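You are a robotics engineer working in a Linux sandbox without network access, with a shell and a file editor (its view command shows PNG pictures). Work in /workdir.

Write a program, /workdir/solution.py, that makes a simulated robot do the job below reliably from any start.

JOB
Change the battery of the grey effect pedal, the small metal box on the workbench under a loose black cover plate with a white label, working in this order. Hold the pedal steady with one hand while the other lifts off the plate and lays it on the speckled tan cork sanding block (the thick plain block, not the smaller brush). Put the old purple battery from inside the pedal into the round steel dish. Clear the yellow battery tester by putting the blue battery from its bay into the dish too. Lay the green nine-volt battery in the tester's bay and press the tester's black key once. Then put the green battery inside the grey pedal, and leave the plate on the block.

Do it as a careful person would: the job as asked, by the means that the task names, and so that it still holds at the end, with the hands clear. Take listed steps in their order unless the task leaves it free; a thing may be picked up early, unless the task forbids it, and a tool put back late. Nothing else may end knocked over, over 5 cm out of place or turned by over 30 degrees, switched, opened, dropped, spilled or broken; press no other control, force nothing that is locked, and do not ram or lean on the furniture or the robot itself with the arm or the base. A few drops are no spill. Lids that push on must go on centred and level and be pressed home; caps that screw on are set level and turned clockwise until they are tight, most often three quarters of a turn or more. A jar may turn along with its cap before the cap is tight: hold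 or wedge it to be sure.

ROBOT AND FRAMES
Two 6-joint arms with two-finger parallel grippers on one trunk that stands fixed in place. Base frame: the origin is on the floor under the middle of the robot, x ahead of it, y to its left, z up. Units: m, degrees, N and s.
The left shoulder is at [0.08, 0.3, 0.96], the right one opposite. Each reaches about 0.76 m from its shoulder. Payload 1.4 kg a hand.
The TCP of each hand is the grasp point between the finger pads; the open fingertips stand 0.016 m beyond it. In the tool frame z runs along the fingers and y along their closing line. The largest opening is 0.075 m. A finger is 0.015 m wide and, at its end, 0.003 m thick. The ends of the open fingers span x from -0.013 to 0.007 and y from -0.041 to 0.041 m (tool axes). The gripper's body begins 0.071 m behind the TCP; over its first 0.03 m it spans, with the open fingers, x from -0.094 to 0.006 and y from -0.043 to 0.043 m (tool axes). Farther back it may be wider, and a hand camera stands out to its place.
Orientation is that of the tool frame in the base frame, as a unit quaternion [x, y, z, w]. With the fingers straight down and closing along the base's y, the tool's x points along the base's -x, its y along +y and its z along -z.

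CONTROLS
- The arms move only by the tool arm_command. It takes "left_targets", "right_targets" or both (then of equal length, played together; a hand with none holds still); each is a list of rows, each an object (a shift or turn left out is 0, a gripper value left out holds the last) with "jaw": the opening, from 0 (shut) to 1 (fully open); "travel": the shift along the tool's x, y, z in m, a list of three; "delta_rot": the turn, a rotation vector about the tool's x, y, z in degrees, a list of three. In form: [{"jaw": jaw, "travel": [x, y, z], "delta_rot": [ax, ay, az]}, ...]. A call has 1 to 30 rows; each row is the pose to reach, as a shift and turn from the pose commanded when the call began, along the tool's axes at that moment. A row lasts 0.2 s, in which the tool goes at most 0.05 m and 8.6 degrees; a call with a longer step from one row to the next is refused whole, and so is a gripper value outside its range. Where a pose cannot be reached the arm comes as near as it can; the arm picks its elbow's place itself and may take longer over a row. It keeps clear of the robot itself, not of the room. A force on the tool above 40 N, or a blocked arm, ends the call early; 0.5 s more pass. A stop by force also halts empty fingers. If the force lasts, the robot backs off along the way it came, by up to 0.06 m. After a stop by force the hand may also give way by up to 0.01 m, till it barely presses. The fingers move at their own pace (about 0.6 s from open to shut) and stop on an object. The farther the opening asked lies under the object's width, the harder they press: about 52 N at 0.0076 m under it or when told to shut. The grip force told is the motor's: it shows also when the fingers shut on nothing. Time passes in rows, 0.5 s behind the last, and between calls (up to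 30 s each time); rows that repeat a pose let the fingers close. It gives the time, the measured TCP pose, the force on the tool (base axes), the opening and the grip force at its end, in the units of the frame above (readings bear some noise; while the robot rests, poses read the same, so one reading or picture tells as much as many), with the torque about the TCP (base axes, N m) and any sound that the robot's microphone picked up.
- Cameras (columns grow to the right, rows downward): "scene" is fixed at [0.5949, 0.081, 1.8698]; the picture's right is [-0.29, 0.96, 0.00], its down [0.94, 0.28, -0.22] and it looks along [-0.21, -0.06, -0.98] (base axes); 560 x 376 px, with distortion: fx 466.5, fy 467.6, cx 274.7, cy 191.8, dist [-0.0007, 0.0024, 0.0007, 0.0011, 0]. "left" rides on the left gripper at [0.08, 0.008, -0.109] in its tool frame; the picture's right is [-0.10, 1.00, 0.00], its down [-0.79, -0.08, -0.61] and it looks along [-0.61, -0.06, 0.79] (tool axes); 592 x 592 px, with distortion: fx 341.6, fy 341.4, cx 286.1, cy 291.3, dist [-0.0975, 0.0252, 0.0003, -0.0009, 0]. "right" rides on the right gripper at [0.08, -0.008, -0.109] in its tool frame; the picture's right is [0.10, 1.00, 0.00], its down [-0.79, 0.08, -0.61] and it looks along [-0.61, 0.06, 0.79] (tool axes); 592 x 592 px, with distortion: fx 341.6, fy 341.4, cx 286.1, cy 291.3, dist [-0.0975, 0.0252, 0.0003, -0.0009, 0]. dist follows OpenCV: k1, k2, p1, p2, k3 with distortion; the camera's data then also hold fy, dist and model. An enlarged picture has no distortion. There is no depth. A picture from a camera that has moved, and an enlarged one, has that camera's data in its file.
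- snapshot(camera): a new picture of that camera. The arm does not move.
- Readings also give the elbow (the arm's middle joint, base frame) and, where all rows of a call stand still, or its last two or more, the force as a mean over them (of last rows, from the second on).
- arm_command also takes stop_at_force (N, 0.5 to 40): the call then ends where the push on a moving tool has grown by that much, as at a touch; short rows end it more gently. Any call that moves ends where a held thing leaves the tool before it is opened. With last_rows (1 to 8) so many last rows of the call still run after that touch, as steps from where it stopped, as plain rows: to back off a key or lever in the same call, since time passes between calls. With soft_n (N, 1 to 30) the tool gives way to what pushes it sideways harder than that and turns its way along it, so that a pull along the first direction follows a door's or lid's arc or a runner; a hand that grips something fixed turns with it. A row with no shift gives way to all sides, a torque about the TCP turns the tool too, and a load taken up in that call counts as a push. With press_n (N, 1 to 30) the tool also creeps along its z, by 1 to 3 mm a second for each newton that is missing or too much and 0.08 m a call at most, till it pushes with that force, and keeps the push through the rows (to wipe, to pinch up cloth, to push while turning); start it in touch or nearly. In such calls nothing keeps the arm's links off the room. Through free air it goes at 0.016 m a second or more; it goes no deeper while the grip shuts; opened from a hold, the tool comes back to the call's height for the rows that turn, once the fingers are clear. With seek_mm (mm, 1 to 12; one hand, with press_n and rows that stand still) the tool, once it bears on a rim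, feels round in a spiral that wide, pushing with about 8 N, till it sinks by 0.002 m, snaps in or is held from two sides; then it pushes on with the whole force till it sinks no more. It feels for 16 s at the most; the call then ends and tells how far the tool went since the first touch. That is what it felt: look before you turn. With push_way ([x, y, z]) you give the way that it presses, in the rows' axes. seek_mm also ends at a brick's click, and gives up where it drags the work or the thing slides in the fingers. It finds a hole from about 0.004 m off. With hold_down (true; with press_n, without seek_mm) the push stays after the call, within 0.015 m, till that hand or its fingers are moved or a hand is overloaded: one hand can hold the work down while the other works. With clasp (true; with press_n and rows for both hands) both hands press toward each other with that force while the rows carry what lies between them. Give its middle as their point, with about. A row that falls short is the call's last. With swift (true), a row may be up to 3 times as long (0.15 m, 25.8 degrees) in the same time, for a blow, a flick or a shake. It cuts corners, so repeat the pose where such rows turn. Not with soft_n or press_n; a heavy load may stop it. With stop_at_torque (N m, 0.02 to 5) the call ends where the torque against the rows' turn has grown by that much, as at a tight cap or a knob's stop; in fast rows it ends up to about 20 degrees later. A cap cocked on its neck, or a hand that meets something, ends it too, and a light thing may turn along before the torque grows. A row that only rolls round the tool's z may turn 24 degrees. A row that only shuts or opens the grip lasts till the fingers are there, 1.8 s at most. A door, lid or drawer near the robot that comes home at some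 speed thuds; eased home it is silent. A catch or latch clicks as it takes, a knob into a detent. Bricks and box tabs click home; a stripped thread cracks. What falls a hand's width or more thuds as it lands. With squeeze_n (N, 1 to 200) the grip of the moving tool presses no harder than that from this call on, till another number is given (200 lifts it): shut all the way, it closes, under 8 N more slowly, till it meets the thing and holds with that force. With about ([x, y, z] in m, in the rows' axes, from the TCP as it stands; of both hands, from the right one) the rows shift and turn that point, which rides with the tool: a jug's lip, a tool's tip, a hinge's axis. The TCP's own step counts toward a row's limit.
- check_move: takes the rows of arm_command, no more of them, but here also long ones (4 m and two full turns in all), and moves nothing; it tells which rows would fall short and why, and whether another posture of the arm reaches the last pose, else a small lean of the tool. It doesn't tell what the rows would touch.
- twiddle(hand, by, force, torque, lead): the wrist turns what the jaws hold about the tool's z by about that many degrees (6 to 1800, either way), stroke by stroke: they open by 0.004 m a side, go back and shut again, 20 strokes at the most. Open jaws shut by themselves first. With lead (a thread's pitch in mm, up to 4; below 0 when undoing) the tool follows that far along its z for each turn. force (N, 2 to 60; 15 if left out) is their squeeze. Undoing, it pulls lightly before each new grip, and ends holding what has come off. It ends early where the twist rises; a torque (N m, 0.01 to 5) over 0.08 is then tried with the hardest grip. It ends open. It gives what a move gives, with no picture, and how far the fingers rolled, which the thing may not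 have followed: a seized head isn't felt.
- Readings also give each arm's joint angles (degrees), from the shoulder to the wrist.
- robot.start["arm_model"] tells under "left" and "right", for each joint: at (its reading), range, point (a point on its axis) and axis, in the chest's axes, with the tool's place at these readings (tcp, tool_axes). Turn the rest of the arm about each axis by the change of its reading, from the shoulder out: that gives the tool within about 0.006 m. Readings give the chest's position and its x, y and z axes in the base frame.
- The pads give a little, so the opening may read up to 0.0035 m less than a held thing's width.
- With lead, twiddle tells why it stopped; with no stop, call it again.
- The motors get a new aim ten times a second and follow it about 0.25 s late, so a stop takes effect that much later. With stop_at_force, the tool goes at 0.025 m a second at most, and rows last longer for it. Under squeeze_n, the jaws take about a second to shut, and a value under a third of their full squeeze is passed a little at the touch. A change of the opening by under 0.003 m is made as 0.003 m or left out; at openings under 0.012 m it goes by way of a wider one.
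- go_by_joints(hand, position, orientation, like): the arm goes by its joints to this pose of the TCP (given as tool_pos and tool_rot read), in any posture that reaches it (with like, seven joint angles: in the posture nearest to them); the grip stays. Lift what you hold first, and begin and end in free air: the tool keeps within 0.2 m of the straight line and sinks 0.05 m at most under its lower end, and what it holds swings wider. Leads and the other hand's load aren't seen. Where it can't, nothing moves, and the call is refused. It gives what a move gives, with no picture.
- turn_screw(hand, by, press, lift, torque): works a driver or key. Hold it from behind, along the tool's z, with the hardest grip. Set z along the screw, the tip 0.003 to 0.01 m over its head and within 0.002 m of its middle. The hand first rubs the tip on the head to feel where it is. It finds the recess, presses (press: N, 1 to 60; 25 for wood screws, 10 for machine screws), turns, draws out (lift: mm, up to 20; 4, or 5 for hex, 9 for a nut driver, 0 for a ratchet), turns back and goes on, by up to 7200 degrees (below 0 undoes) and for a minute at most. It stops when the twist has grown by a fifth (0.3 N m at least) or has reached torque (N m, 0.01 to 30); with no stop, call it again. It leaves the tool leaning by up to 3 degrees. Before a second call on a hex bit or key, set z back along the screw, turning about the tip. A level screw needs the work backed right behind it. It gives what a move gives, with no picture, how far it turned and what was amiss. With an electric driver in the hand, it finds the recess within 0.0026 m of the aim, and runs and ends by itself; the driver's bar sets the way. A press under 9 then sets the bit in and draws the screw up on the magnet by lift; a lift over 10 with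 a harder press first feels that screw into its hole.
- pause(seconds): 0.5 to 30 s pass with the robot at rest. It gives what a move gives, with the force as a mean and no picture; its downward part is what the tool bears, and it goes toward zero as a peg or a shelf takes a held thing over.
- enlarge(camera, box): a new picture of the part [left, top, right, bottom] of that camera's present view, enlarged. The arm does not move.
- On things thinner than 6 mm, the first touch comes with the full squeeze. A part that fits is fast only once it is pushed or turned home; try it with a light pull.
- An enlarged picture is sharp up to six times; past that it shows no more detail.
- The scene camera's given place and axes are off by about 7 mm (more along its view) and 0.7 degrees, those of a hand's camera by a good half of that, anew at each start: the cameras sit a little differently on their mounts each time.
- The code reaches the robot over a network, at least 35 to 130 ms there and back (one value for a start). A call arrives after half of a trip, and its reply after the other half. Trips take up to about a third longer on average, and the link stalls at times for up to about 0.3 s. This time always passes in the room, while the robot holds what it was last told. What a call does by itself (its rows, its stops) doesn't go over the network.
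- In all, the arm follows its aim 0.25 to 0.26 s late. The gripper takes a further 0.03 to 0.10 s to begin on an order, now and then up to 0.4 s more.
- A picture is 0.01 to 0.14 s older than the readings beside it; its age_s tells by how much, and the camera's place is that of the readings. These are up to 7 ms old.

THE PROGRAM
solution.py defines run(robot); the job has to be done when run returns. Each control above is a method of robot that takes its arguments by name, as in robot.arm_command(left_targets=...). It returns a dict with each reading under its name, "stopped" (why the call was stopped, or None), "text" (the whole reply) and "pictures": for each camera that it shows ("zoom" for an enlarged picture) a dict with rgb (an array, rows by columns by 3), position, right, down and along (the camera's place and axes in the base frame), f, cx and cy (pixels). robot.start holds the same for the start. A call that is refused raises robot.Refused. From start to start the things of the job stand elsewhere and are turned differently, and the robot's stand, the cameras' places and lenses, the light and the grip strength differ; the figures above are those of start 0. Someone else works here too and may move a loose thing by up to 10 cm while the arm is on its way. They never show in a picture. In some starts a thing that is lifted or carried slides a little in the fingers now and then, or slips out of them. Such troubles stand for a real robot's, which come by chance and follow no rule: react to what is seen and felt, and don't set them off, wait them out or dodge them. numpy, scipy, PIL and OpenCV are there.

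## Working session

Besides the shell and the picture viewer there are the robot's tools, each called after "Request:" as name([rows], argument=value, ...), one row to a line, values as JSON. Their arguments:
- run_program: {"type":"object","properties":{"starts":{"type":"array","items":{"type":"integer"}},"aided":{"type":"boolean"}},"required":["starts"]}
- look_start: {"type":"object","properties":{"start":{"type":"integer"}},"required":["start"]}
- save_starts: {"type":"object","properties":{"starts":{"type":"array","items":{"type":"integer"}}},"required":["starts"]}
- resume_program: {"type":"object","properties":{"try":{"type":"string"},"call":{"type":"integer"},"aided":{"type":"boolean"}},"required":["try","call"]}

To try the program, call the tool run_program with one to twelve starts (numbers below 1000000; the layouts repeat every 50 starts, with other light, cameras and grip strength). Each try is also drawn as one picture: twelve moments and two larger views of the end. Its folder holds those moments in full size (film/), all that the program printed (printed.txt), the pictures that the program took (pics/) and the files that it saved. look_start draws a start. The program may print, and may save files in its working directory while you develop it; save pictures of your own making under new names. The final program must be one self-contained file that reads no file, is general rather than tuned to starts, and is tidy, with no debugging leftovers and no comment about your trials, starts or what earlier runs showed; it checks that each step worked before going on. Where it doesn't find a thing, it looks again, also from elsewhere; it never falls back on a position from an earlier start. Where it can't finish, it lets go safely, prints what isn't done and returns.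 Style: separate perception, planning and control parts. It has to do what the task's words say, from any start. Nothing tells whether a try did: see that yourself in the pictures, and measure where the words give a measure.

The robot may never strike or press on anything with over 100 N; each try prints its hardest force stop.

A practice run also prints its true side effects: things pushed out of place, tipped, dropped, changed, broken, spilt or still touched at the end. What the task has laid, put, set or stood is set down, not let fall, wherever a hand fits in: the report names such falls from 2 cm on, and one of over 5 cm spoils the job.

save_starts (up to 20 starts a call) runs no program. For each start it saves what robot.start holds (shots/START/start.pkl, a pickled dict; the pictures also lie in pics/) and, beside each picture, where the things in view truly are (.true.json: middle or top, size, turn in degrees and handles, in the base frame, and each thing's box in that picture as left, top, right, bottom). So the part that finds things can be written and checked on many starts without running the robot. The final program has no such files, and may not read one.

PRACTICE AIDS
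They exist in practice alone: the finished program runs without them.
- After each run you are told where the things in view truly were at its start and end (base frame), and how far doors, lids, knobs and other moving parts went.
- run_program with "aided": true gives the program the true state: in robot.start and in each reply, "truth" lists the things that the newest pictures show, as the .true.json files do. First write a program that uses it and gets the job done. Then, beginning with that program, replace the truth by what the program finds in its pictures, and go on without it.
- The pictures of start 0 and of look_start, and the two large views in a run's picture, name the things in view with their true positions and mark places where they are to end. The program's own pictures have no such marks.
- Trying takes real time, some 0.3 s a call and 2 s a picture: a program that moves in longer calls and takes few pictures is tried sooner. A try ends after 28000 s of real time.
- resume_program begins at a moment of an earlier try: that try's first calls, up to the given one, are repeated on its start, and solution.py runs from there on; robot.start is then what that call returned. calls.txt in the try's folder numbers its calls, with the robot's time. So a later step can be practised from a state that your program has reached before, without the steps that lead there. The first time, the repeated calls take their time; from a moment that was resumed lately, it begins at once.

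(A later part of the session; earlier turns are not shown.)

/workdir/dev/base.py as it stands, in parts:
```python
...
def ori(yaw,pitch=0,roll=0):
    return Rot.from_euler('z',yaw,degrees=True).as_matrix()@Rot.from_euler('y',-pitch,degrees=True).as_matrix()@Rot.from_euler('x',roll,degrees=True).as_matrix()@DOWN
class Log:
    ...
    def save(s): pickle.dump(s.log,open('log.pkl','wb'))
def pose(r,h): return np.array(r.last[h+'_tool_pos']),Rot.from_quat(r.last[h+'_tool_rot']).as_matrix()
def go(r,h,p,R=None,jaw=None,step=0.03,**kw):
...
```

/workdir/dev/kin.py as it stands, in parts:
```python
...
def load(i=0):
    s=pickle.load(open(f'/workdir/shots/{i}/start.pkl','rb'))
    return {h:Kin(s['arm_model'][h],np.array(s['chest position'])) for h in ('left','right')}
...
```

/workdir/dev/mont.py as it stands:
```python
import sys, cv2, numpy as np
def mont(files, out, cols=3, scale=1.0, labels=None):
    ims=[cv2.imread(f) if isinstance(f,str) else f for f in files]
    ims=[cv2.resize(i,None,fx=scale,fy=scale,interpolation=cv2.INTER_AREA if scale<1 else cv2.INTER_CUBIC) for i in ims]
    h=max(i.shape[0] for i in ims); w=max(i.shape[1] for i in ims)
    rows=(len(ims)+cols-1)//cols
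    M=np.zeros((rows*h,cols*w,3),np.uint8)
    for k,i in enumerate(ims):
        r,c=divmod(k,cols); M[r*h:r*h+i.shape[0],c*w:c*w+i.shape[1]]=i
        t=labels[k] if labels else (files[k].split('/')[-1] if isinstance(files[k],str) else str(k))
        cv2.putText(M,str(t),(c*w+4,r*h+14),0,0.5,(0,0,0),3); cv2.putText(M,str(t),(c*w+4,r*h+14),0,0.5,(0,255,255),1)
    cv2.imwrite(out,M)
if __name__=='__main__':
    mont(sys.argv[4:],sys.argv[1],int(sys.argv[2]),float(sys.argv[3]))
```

```bash
cd /workdir; ls runs/004_start0 runs/004_start0/pics | grep -v json | tr '\n' ' '; head -32 runs/004_start0/printed.txt | cut -c1-150; python3 dev/mont.py view/a.png 3 0.9 $(ls runs/004_start0/pics/*left.png | tail -n +3 | head -12)
```

```text
runs/004_start0: calls.txt film film.png log.pkl pics printed.txt solution.py  runs/004_start0/pics: 000_left.png 000_right.png 000_scene.png 004_left.png 008_left.png 011_left.png 016_right.png 019_right.png 023_right.png 026_left.png 030_left.png 033_left.png 036_left.png 040_left.png 043_left.png 047_left.png 050_left.png 054_left.png 057_left.png 061_right.png 064_right.png 068_right.png 071_right.png 075_right.png 078_right.png 082_right.png 085_right.png 089_right.png left [0.3  0.3  1.01] err mm [-0.6  0.4 -4.6] deg [ 0.3  0.7 -0.3] F [-1.1, 0.8, -2.0] w 0.075 None [] []
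left [0.3  0.3  1.01] err mm [-0.2 -0.2  1.1] deg [ 0.   0.2 -0.2] F [0.3, -0.3, -2.2] w 0.038 None [] []
left [0.3  0.3  1.01] err mm [ 0.6 -0.6  2.3] deg [ 0.  -0.5  0.2] F [0.5, -0.1, 0.4] w 0.0 None [] []
left [0.3  0.3  1.01] err mm [ 0.4 -0.3  1.8] deg [-0.1 -0.3  0.2] F [3.8, 0.0, 2.4] w 0.075 None [] []
right [ 0.3  -0.3   1.01] err mm [-0.2  1.  -4. ] deg [0.2 0.8 0.1] F [3.1, -0.2, -0.4] w 0.075 None [] []
right [ 0.3  -0.3   1.01] err mm [-0.3  0.3  0.1] deg [-0.2  0.1 -0.1] F [0.8, -0.2, -2.4] w 0.037 None [] []
right [ 0.3  -0.3   1.01] err mm [-0.4 -0.1  1.2] deg [-0.2 -0.1 -0.1] F [0.2, 1.0, -1.8] w 0.0 None [] []
right [ 0.3  -0.3   1.01] err mm [-0.4 -0.9  1.2] deg [-0.2 -0.1 -0.2] F [-1.3, 0.7, -0.5] w 0.075 None [] []
left [0.42 0.15 1.03] err mm [-2.7  2.   0.4] deg [-0.6  0.5  0.3] F [-5.2, 3.1, -4.9] w 0.075 None [] []
left [0.42 0.15 1.03] err mm [-0.5  0.8 -0.6] deg [ 0.1 -0.1  0.1] F [-2.8, 1.9, -2.4] w 0.075 None [] []
left [0.5   0.036 1.02 ] err mm [ 3.  -1.5  3. ] deg [-0.1 -0.6 -0.5] F [-4.7, 4.4, -3.1] w 0.075 None [] []
left [0.5   0.036 1.02 ] err mm [-0.1 -0.1 -5.5] deg [ 0.4  0.6 -0. ] F [-4.9, 3.7, -2.7] w 0.075 None [] []
left [0.55 0.03 0.99] err mm [-1.4 -1.5  6.5] deg [-0.7 -0.5  0.2] F [-10.0, 6.6, -3.8] w 0.075 None [] []
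left [0.55 0.03 0.99] err mm [ 0.1 -0.9  2.6] deg [-0.2 -0.2  0.2] F [4.0, -2.3, 3.0] w 0.075 None [] []
left [0.5   0.036 0.97 ] err mm [ 2.5  1.7 -9.9] deg [ 1.3  0.5 -0.6] F [8.5, -5.5, 2.5] w 0.075 None [] []
left [0.5   0.036 0.97 ] err mm [-1.1  1.7 -3. ] deg [0.7 0.5 0.1] F [7.5, -5.5, 1.4] w 0.075 None [] []
left [0.45  0.036 0.97 ] err mm [1.5 2.1 2.4] deg [-0.6 -0.4  0.4] F [-7.7, 4.6, -4.7] w 0.075 None [] []
left [0.45  0.036 0.97 ] err mm [-1.7 -1.5  6.1] deg [-0.8 -0.4  0. ] F [-0.3, 0.6, 0.1] w 0.075 None [] []
left [0.45  0.036 0.97 ] err mm [-0.1 -1.4 -7.3] deg [1.1 1.  0.3] F [5.8, -3.7, 2.1] w 0.075 None [] []
left [0.45  0.036 0.97 ] err mm [-1.3 -0.7  1.3] deg [-0.2 -0.1 -0.3] F [8.8, -6.7, 3.7] w 0.075 None [] []
left [0.45  0.036 0.97 ] err mm [1.3 1.6 7.3] deg [-1.3 -0.7 -0.2] F [-5.6, 6.4, -2.8] w 0.075 None [] []
left [0.45  0.036 0.97 ] err mm [-0.8 -0.3  0.2] deg [ 0.1 -0.2  0.1] F [-2.1, 3.2, -1.5] w 0.075 None [] []
left [0.54 0.1  1.  ] err mm [ 0.5 -1.9  2.7] deg [ 0.6 -0.7  0.6] F [-8.6, 3.1, -3.6] w 0.075 None [] []
left [0.54 0.1  1.  ] err mm [ 0.4 -0.8  1.7] deg [-0.5 -0.1 -0.3] F [-2.8, 1.7, -0.6] w 0.075 None [] []
left [0.58 0.2  0.99] err mm [ 0.1 -0.8 -3. ] deg [ 0.3  0.2 -1. ] F [4.1, -0.7, 2.1] w 0.075 None [] []
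left [0.58 0.2  0.99] err mm [-0.9  0.  -2.5] deg [0.1 0.3 0.1] F [-7.4, 2.0, -2.9] w 0.075 None [] []
left [0.4  0.3  1.03] err mm [ 4.2 -0.8 -1.5] deg [0.2 0.2 0.7] F [6.2, -0.2, 3.7] w 0.075 None [] []
left [0.4  0.3  1.03] err mm [-0.2  0.6 -0.1] deg [-0.1  0.1  0.1] F [6.4, -0.9, 3.5] w 0.075 None [] []
right [ 0.42 -0.15  1.03] err mm [-2.1 -0.8  4.5] deg [ 0.7 -0.1 -0. ] F [2.3, -0.4, 2.0] w 0.075 None [] []
right [ 0.42 -0.15  1.03] err mm [ 0.5 -0.5  1. ] deg [ 0.2 -0.1  0.1] F [-2.2, -1.6, -0.8] w 0.075 None [] []
right [ 0.57 -0.15  1.  ] err mm [-2.6  2.9  0. ] deg [-0.6 -0.2  0.8] F [-7.3, -2.4, -4.4] w 0.075 None [] []
right [ 0.57 -0.15  1.  ] err mm [ 2.4 -0.2  0.8] deg [ 0.  -0.4 -0.1] F [1.3, 2.3, 0.9] w 0.075 None [] []
```

View /workdir/view/a.png

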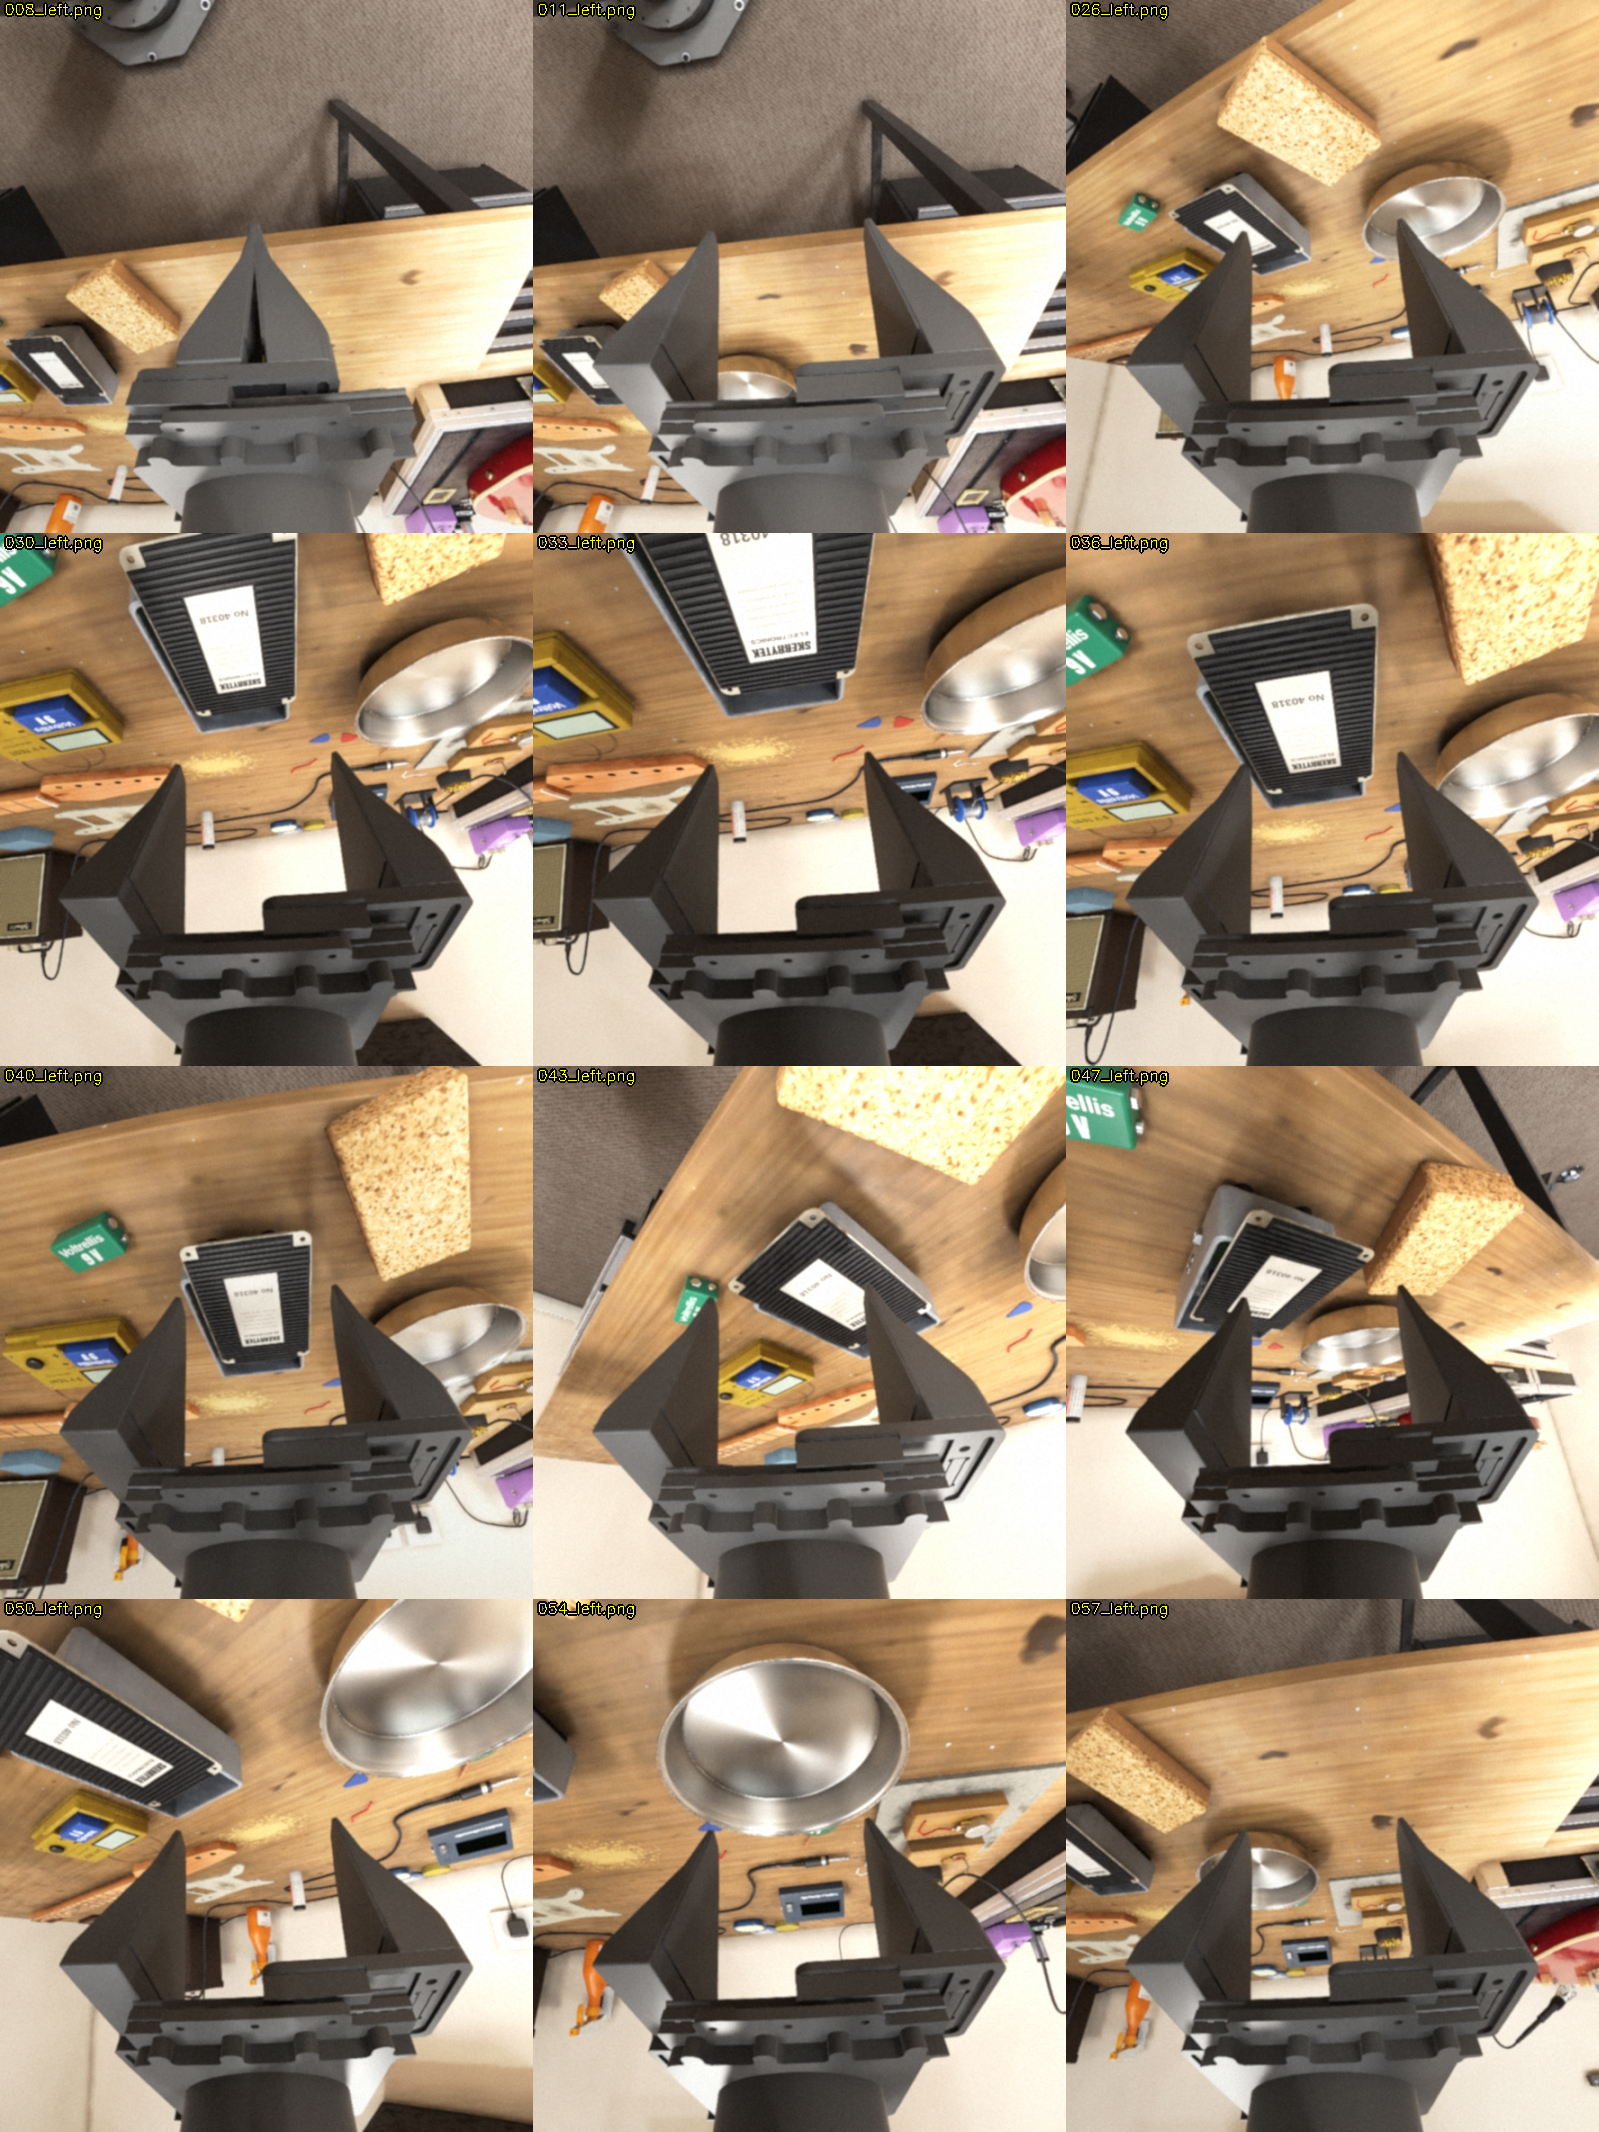

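```bash
cd /workdir; python3 dev/mont.py view/a.png 3 0.9 runs/004_start0/pics/0{64,68,71,78,82,85}_right.png
```

```text
(no output)
```

View /workdir/view/a.png

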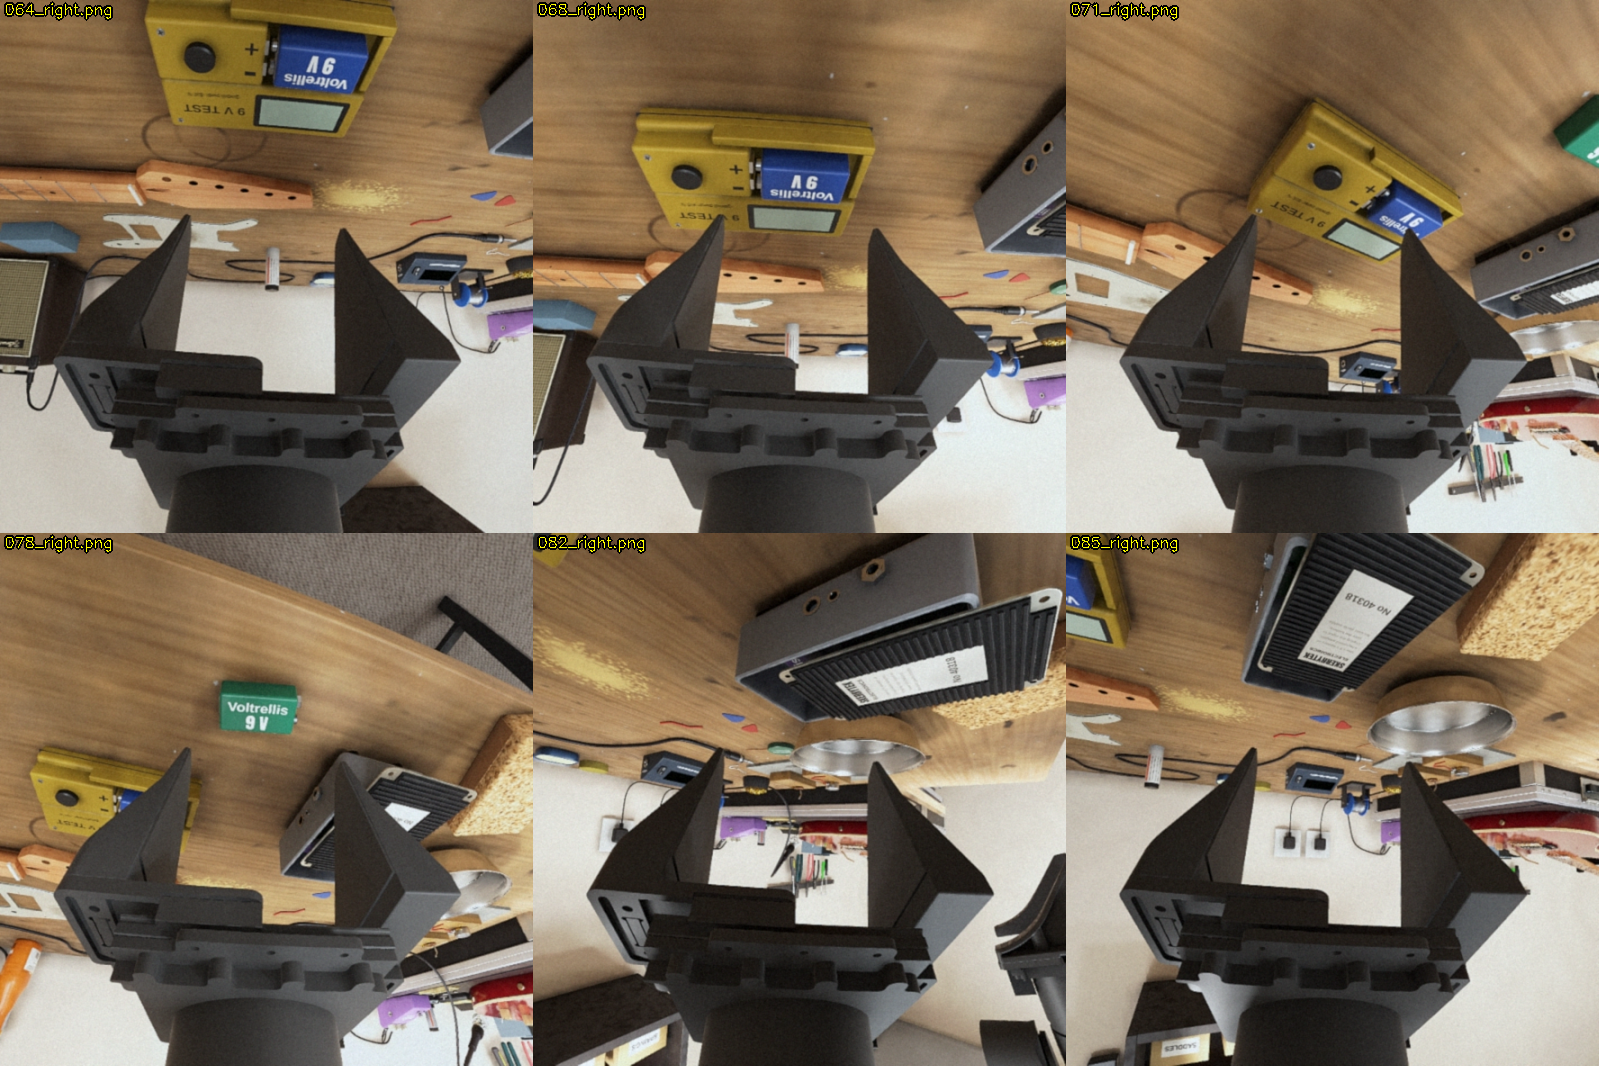

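```bash
cd /workdir; cat > dev/e2.py <<'E'
def proj(p,P):
    d=np.array(P)-p['position']; z=d@p['along']
    return p['cx']+p['f']*(d@p['right'])/z, p['cy']+p['f']*(d@p['down'])/z
def run(robot):
    r=Log(robot)
    s=robot.start
    T={t['name']:t for t in s['truth']}
    sc=s['pictures']['scene']
    try:
        for n,w in [('grey effect pedal',50),('battery tester',45),('steel parts dish',60),('sanding block',50),('green nine-volt battery',45)]:
            if n not in T: continue
            u,v=proj(sc,T[n]['centre'])
            u=np.clip(u,w,560-w); v=np.clip(v,w*.7,376-w*.7)
            r.enlarge(camera='scene',box=[int(u-w),int(v-w*.7),int(u+w),int(v+w*.7)])
    finally: r.save()
E
cat dev/base.py dev/e2.py > solution.py
```

```text
(no output)
```

Request:
run_program(starts=[4,37,27], aided=true)

```text
start 4: the program ran to its end; ended at 0 s after 5 calls; force stops 0; side effects: none; picture: runs/005_start4/film.png
truly, at the start (base frame, m): grey effect pedal middle [0.52, -0.07, 0.904], turned 0.0 degrees; pedal base plate middle [0.495, -0.064, 0.929], turned 0.0 degrees; sanding block middle [0.44, 0.068, 0.895], turned -122.0 degrees; old nine-volt battery middle [0.548, -0.071, 0.904], turned -90.0 degrees; steel parts dish middle [0.591, 0.1, 0.901], turned -83.0 degrees; blue nine-volt battery middle [0.552, -0.225, 0.902], turned -90.0 degrees; green nine-volt battery middle [0.485, -0.183, 0.888], turned 0.0 degrees; tester bay top [0.552, -0.223, 0.894], turned -90.0 degrees; battery test key middle [0.552, -0.285, 0.909], slid to -0.0 (shut 0.0, open 0.002); grey pedal jack middle [0.496, -0.109, 0.902], turned to 0.0 degrees (shut 0.0, open 8.0); battery tester middle [0.57, -0.25, 0.893], turned -90.0 degrees
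truly, at the end (base frame, m): grey effect pedal middle [0.52, -0.07, 0.904], turned 0.0 degrees; pedal base plate middle [0.495, -0.064, 0.929], turned 0.0 degrees; sanding block middle [0.44, 0.068, 0.895], turned -122.0 degrees; old nine-volt battery middle [0.548, -0.071, 0.904], turned -90.0 degrees; steel parts dish middle [0.591, 0.1, 0.901], turned -83.0 degrees; blue nine-volt battery middle [0.552, -0.225, 0.902], turned -90.0 degrees; green nine-volt battery middle [0.485, -0.183, 0.888], turned 0.0 degrees; tester bay top [0.552, -0.223, 0.894], turned -90.0 degrees; battery test key middle [0.552, -0.285, 0.909], slid to -0.0 (shut 0.0, open 0.002); grey pedal jack middle [0.496, -0.109, 0.902], turned to 0.0 degrees (shut 0.0, open 8.0); battery tester middle [0.57, -0.25, 0.893], turned -90.0 degrees
truly, parts that move: battery test key slides from 0 (shut) to 2 (open) mm: -0 at the start, -0 to -0 on the way, -0 at the end; grey pedal jack turns from 0 (shut) to 8 (open) degrees: 0 at the start, 0 to 0 on the way, 0 at the end

start 37: the program ran to its end; ended at 0 s after 5 calls; force stops 0; side effects: none; picture: runs/005_start37/film.png
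truly, at the start (base frame, m): grey effect pedal middle [0.52, 0.03, 0.904], turned 0.0 degrees; pedal base plate middle [0.495, 0.036, 0.929], turned 0.0 degrees; sanding block middle [0.435, 0.199, 0.895], turned -169.0 degrees; old nine-volt battery middle [0.548, 0.029, 0.904], turned -90.0 degrees; steel parts dish middle [0.6, 0.2, 0.901], turned -90.0 degrees; blue nine-volt battery middle [0.552, -0.125, 0.902], turned -90.0 degrees; green nine-volt battery middle [0.469, -0.079, 0.888], turned -149.0 degrees; tester bay top [0.552, -0.123, 0.894], turned -90.0 degrees; battery test key middle [0.552, -0.185, 0.909], slid to -0.0 (shut 0.0, open 0.002); battery tester middle [0.57, -0.15, 0.893], turned -90.0 degrees; grey pedal jack middle [0.496, -0.009, 0.902], turned to 0.0 degrees (shut 0.0, open 8.0); top bench drawer middle [0.585, -0.57, 0.76], slid to 0.0 (shut 0.0, open 0.36); pot holding block middle [0.725, 0.355, 0.895], turned -90.0 degrees; red hookup wire middle [0.725, 0.338, 0.908], turned -90.0 degrees; volume pot middle [0.725, 0.37, 0.903], turned -90.0 degrees; desoldering wick middle [0.741, 0.214, 0.884], turned -20.0 degrees
truly, at the end (base frame, m): grey effect pedal middle [0.52, 0.03, 0.904], turned 0.0 degrees; pedal base plate middle [0.495, 0.036, 0.929], turned 0.0 degrees; sanding block middle [0.435, 0.199, 0.895], turned -169.0 degrees; old nine-volt battery middle [0.548, 0.029, 0.904], turned -90.0 degrees; steel parts dish middle [0.6, 0.2, 0.901], turned -90.0 degrees; blue nine-volt battery middle [0.552, -0.125, 0.902], turned -90.0 degrees; green nine-volt battery middle [0.469, -0.079, 0.888], turned -149.0 degrees; tester bay top [0.552, -0.123, 0.894], turned -90.0 degrees; battery test key middle [0.552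, -0.185, 0.909], slid to -0.0 (shut 0.0, open 0.002); battery tester middle [0.57, -0.15, 0.893], turned -90.0 degrees; grey pedal jack middle [0.496, -0.009, 0.902], turned to 0.0 degrees (shut 0.0, open 8.0); top bench drawer middle [0.585, -0.57, 0.76], slid to 0.0 (shut 0.0, open 0.36); pot holding block middle [0.725, 0.355, 0.895], turned -90.0 degrees; red hookup wire middle [0.725, 0.338, 0.908], turned -90.0 degrees; volume pot middle [0.725, 0.37, 0.903], turned -90.0 degrees; desoldering wick middle [0.741, 0.214, 0.884], turned -20.0 degrees
truly, parts that move: battery test key slides from 0 (shut) to 2 (open) mm: -0 at the start, -0 to -0 on the way, -0 at the end; grey pedal jack turns from 0 (shut) to 8 (open) degrees: 0 at the start, 0 to 0 on the way, 0 at the end; top bench drawer slides from 0 (shut) to 360 (open) mm: 0 at the start, 0 to 0 on the way, 0 at the end

start 27: the program ran to its end; ended at 1 s after 5 calls; force stops 0; side effects: none; picture: runs/005_start27/film.png
truly, at the start (base frame, m): grey effect pedal middle [0.47, -0.02, 0.904], turned 0.0 degrees; pedal base plate middle [0.445, -0.014, 0.929], turned 0.0 degrees; sanding block middle [0.399, 0.159, 0.895], turned -40.0 degrees; old nine-volt battery middle [0.498, -0.021, 0.904], turned -90.0 degrees; steel parts dish middle [0.55, 0.15, 0.901], turned -90.0 degrees; blue nine-volt battery middle [0.502, -0.175, 0.902], turned -90.0 degrees; green nine-volt battery middle [0.383, -0.111, 0.888], turned 154.0 degrees; tester bay top [0.502, -0.173, 0.894], turned -90.0 degrees; battery test key middle [0.502, -0.235, 0.909], slid to -0.0 (shut 0.0, open 0.002); battery tester middle [0.52, -0.2, 0.893], turned -90.0 degrees; grey pedal jack middle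 [0.446, -0.059, 0.902], turned to 0.0 degrees (shut 0.0, open 8.0); pot holding block middle [0.675, 0.305, 0.895], turned -90.0 degrees; volume pot middle [0.675, 0.32, 0.903], turned -90.0 degrees; red hookup wire middle [0.675, 0.288, 0.908], turned -90.0 degrees; desoldering wick middle [0.691, 0.164, 0.884], turned -20.0 degrees; scorched soldering board middle [0.715, 0.315, 0.883], turned -90.0 degrees
truly, at the end (base frame, m): grey effect pedal middle [0.47, -0.02, 0.904], turned 0.0 degrees; pedal base plate middle [0.445, -0.014, 0.929], turned 0.0 degrees; sanding block middle [0.399, 0.159, 0.895], turned -40.0 degrees; old nine-volt battery middle [0.498, -0.021, 0.904], turned -90.0 degrees; steel parts dish middle [0.55, 0.15, 0.901], turned -90.0 degrees; blue nine-volt battery middle [0.502, -0.175, 0.902], turned -90.0 degrees; green nine-volt battery middle [0.383, -0.111, 0.888], turned 154.0 degrees; tester bay top [0.502, -0.173, 0.894], turned -90.0 degrees; battery test key middle [0.502, -0.235, 0.909], slid to -0.0 (shut 0.0, open 0.002); battery tester middle [0.52, -0.2, 0.893], turned -90.0 degrees; grey pedal jack middle [0.446, -0.059, 0.902], turned to 0.0 degrees (shut 0.0, open 8.0); pot holding block middle [0.675, 0.305, 0.895], turned -90.0 degrees; volume pot middle [0.675, 0.32, 0.903], turned -90.0 degrees; red hookup wire middle [0.675, 0.288, 0.908], turned -90.0 degrees; desoldering wick middle [0.691, 0.164, 0.884], turned -20.0 degrees; scorched soldering board middle [0.715, 0.315, 0.883], turned -90.0 degrees
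truly, parts that move: battery test key slides from 0 (shut) to 2 (open) mm: -0 at the start, -0 to -0 on the way, -0 at the end; grey pedal jack turns from 0 (shut) to 8 (open) degrees: 0 at the start, 0 to 0 on the way, 0 at the end
```

```bash
cd /workdir; cat > dev/util.py <<'E'
import numpy as np, cv2, pickle
from mont import mont
def loadlog(d):
    L=pickle.load(open(d+'/log.pkl','rb'))
    for n,k,r in L:
        for p in r.get('pictures',{}).values(): p['rgb']=cv2.imdecode(p['rgb'],1)[:,:,::-1].copy()
    return L
def proj(p,P):
    d=np.asarray(P,float)-p['position']; z=d@p['along']; x=d@p['right']/z; y=d@p['down']/z
    if 'dist' in p:
        k1,k2,p1,p2,k3=p['dist']; r=x*x+y*y; g=1+k1*r+k2*r*r+k3*r**3
        x,y=x*g+2*p1*x*y+p2*(r+2*x*x),y*g+p1*(r+2*y*y)+2*p2*x*y
    return np.stack([p['cx']+p['f']*x,p['cy']+p.get('fy',p['f'])*y],-1)
def ortho(p,c,z,hw,hh,res=0.0002,yaw=0,grid=True):
    "picture: right = object's x, up = object's y"
    xs=np.arange(-hw,hw,res); ys=-np.arange(-hh,hh,res); X,Y=np.meshgrid(xs,ys)
    a=np.radians(yaw)
    P=np.stack([c[0]+X*np.cos(a)-Y*np.sin(a),c[1]+X*np.sin(a)+Y*np.cos(a),0*X+z],-1); uv=proj(p,P).astype(np.float32)
    im=cv2.remap(p['rgb'][:,:,::-1].copy(),uv[...,0],uv[...,1],cv2.INTER_CUBIC)
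    if grid:
        for k in range(-20,21):
            u=int(round((k*0.01+hw)/res)); v=int(round((hh-k*0.01)/res))
            cv2.line(im,(u,0),(u,10),(0,0,255),1); cv2.putText(im,str(k*10),(u-10,24),0,0.4,(0,0,255),1)
            cv2.line(im,(0,v),(10,v),(0,0,255),1); cv2.putText(im,str(k*10),(12,v+4),0,0.4,(0,0,255),1)
    return im
E
python3 -c "
import sys; sys.path.insert(0,'dev')
from util import *
L=loadlog('runs/005_start4')
a=ortho(L[1][2]['pictures']['zoom'],(0.52,-0.07),0.929,0.11,0.065,0.00025)
b=ortho(L[2][2]['pictures']['zoom'],(0.57,-0.25),0.906,0.11,0.065,0.00025,-90)
L=loadlog('runs/005_start37'); M=loadlog('runs/005_start27')
f=lambda l,i: cv2.resize(l[i][2]['pictures']['zoom']['rgb'][:,:,::-1],None,fx=1.57,fy=1.57,interpolation=cv2.INTER_CUBIC)
mont([a,b,f(L,1),f(L,2),f(M,1),f(M,2)],'view/a.png',2)
"
```

```text
(no output)
```

View /workdir/view/a.png

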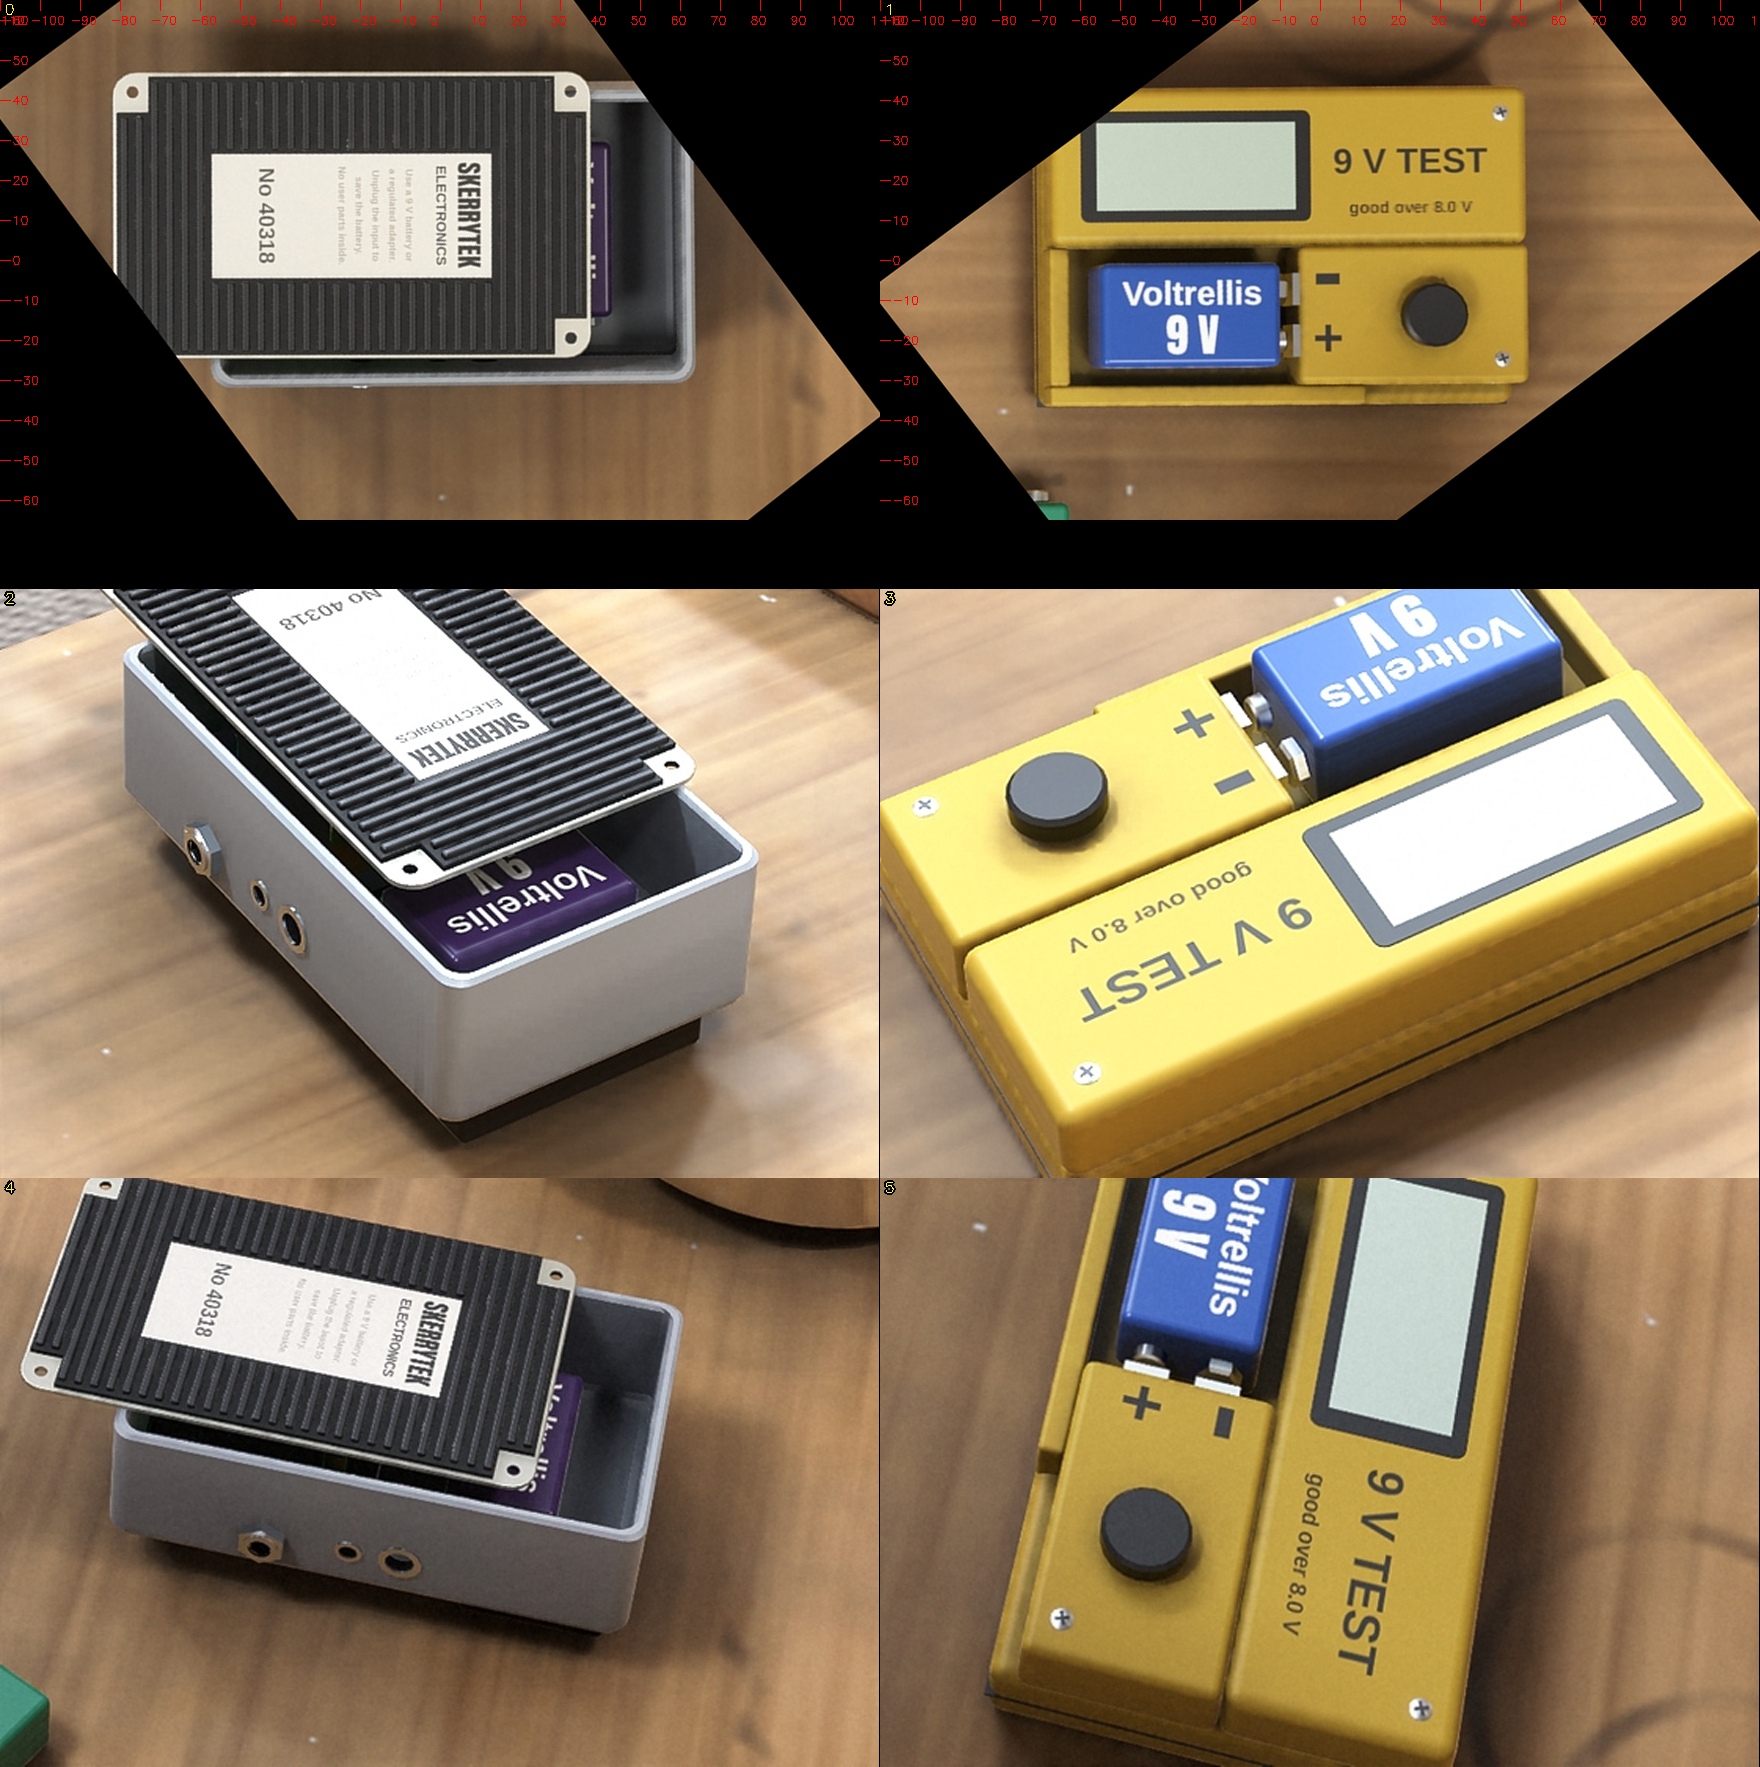

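```bash
cd /workdir; cat > dev/e3.py <<'E'
def proj(p,P):
    d=np.array(P)-p['position']; z=d@p['along']
    return p['cx']+p['f']*(d@p['right'])/z, p['cy']+p['f']*(d@p['down'])/z
def run(robot):
    r=Log(robot)
    s=robot.start
    sc=s['pictures']['scene']
    def shot():
        p,R=pose(r,h)
        for off,w in ((0.08,100),(0.02,46)):
            u,v=proj(sc,p-R[:,2]*off)
            r.enlarge(camera='scene',box=[int(u-w),int(v-w*.67),int(u+w),int(v+w*.67)])
    try:
        h='left'
        go(r,h,[0.30,0.3,1.01],ori(0,0))
        go(r,h,[0.45,0.2,1.15],ori(-30,60))
        P=[0.53,0.03,1.2]
        go(r,h,P,ori(-30,90),jaw=0.4); go(r,h,P,ori(-30,90)); shot()
        Rz=lambda a: Rot.from_euler('z',a,degrees=True).as_matrix()
        go(r,h,P,ori(-30,90)@Rz(90),jaw=0); go(r,h,P,ori(-30,90)@Rz(90)); shot()
        go(r,h,P,ori(-30,90),jaw=1); shot()
        for j in (1,0.5,0):
            go(r,h,P,ori(-30,90),jaw=j); r.pause(seconds=0.5); r.enlarge(camera=h,box=[176,170,396,390])
    finally: r.save()
E
cat dev/base.py dev/e3.py > solution.py
```

```text
(no output)
```

Request:
run_program(starts=[4], aided=true)

```text
start 4: the program ran to its end; ended at 21 s after 22 calls; force stops 0; side effects: none; picture: runs/006_start4/film.png
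truly, at the start (base frame, m): grey effect pedal middle [0.52, -0.07, 0.904], turned 0.0 degrees; pedal base plate middle [0.495, -0.064, 0.929], turned 0.0 degrees; sanding block middle [0.44, 0.068, 0.895], turned -122.0 degrees; old nine-volt battery middle [0.548, -0.071, 0.904], turned -90.0 degrees; steel parts dish middle [0.591, 0.1, 0.901], turned -83.0 degrees; blue nine-volt battery middle [0.552, -0.225, 0.902], turned -90.0 degrees; green nine-volt battery middle [0.485, -0.183, 0.888], turned 0.0 degrees; tester bay top [0.552, -0.223, 0.894], turned -90.0 degrees; battery test key middle [0.552, -0.285, 0.909], slid to -0.0 (shut 0.0, open 0.002); grey pedal jack middle [0.496, -0.109, 0.902], turned to 0.0 degrees (shut 0.0, open 8.0); battery tester middle [0.57, -0.25, 0.893], turned -90.0 degrees
truly, at the end (base frame, m): grey effect pedal middle [0.52, -0.07, 0.904], turned 0.0 degrees; pedal base plate middle [0.495, -0.064, 0.929], turned 0.0 degrees; sanding block middle [0.44, 0.068, 0.895], turned -122.0 degrees; old nine-volt battery middle [0.548, -0.071, 0.904], turned -90.0 degrees; steel parts dish middle [0.591, 0.1, 0.901], turned -83.0 degrees; blue nine-volt battery middle [0.552, -0.225, 0.902], turned -90.0 degrees; green nine-volt battery middle [0.485, -0.183, 0.888], turned 0.0 degrees; tester bay top [0.552, -0.223, 0.894], turned -90.0 degrees; battery test key middle [0.552, -0.285, 0.909], slid to -0.0 (shut 0.0, open 0.002); grey pedal jack middle [0.496, -0.109, 0.902], turned to 0.0 degrees (shut 0.0, open 8.0); battery tester middle [0.57, -0.25, 0.893], turned -90.0 degrees; blue plectrum middle [0.71, 0.009, 0.881], turned 10.0 degrees; red plectrum middle [0.714, 0.045, 0.881], turned -60.0 degrees; desoldering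 wick middle [0.741, 0.114, 0.884], turned -20.0 degrees; wire offcut middle [0.782, -0.01, 0.882], turned -50.0 degrees
truly, parts that move: battery test key slides from 0 (shut) to 2 (open) mm: -0 at the start, -0 to -0 on the way, -0 at the end; grey pedal jack turns from 0 (shut) to 8 (open) degrees: 0 at the start, 0 to 0 on the way, 0 at the end
left [0.3  0.3  1.01] err mm [-0.7 -0.1 -4.4] deg [-0.3  0.8 -0.1] F [-2.1, -1.3, -3.8] w 0.075 None [] []
left [0.45 0.2  1.15] err mm [1.  1.1 4.9] deg [ 0.5 -0.1  0.6] F [1.4, 0.4, 1.0] w 0.075 None [] []
left [0.53 0.03 1.2 ] err mm [-7.4  0.5 -2.9] deg [ 0.5  0.1 -0.7] F [-6.0, 5.0, -4.1] w 0.0301 None [] []
left [0.53 0.03 1.2 ] err mm [-0.4 -1.7  2.3] deg [-0.3 -0.5 -0.3] F [-2.8, 1.4, 0.0] w 0.0301 None [] []
left [0.53 0.03 1.2 ] err mm [2.5 0.2 7.7] deg [-0.9 -0.5  0.5] F [3.2, -1.4, 3.0] w 0.0 None [] []
left [0.53 0.03 1.2 ] err mm [ 1.3 -0.4 -2.1] deg [0.3 0.1 0.3] F [4.9, -1.9, 3.2] w 0.0 None [] []
left [0.53 0.03 1.2 ] err mm [  1.7  -2.6 -12.7] deg [ 1.1  0.9 -0.2] F [-1.4, -0.3, -2.8] w 0.075 None [] []
left [0.53 0.03 1.2 ] err mm [-1.  -1.   0.8] deg [-0. -0.  0.] F [5.1, -2.6, 3.1] w 0.075 None [] []
left [0.53 0.03 1.2 ] err mm [-0.4 -0.4  1.1] deg [-0. -0.  0.] F [2.0, -2.0, 0.6] w 0.038 None [] []
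left [0.53 0.03 1.2 ] err mm [0.2 0.8 1. ] deg [-0.1  0.   0.2] F [1.8, -1.8, 0.4] w 0.0 None [] []
```

```bash
cd /workdir; cat > dev/t1.py <<'E'
import sys; sys.path.insert(0,'dev')
from util import *
from scipy.spatial.transform import Rotation as Rot
L=loadlog('runs/006_start4')
last={}
ims=[]
for n,k,r in L:
    last.update(r)
    if n=='enlarge' and k['camera']=='scene':
        p=r['pictures']['zoom']; P=np.array(last['left_tool_pos']); R=Rot.from_quat(last['left_tool_rot']).as_matrix()
        ax=1 if abs(R[2,0])>.7 else 0
        big=p['f']<2000
        res=0.0004 if big else 0.000133
        z0,z1,hh=(-0.27,0.05,0.12) if big else (-0.0767,0.03,0.04)
        Z,Y=np.meshgrid(np.arange(z0,z1,res),-np.arange(-hh,hh,res))
        uv=proj(p,P+Z[...,None]*R[:,2]+Y[...,None]*R[:,ax]).astype(np.float32)
        im=cv2.remap(p['rgb'][:,:,::-1].copy(),uv[...,0],uv[...,1],cv2.INTER_CUBIC)
        im=(255*(im/255.)**0.7).astype(np.uint8)
        st=20 if big else 10
        for k in range(-300,300,st):
            u=int(round((k*0.001-z0)/res)); v=int(round((hh-k*0.001)/res))
            cv2.line(im,(u,0),(u,10),(0,0,255),1); cv2.putText(im,str(k),(u-10,24),0,0.4,(0,0,255),1)
            cv2.line(im,(0,v),(10,v),(0,0,255),1); cv2.putText(im,str(k),(12,v+4),0,0.4,(0,0,255),1)
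        ims.append(im)
mont(ims,'view/a.png',2)
E
python3 dev/t1.py
```

```text
(no output)
```

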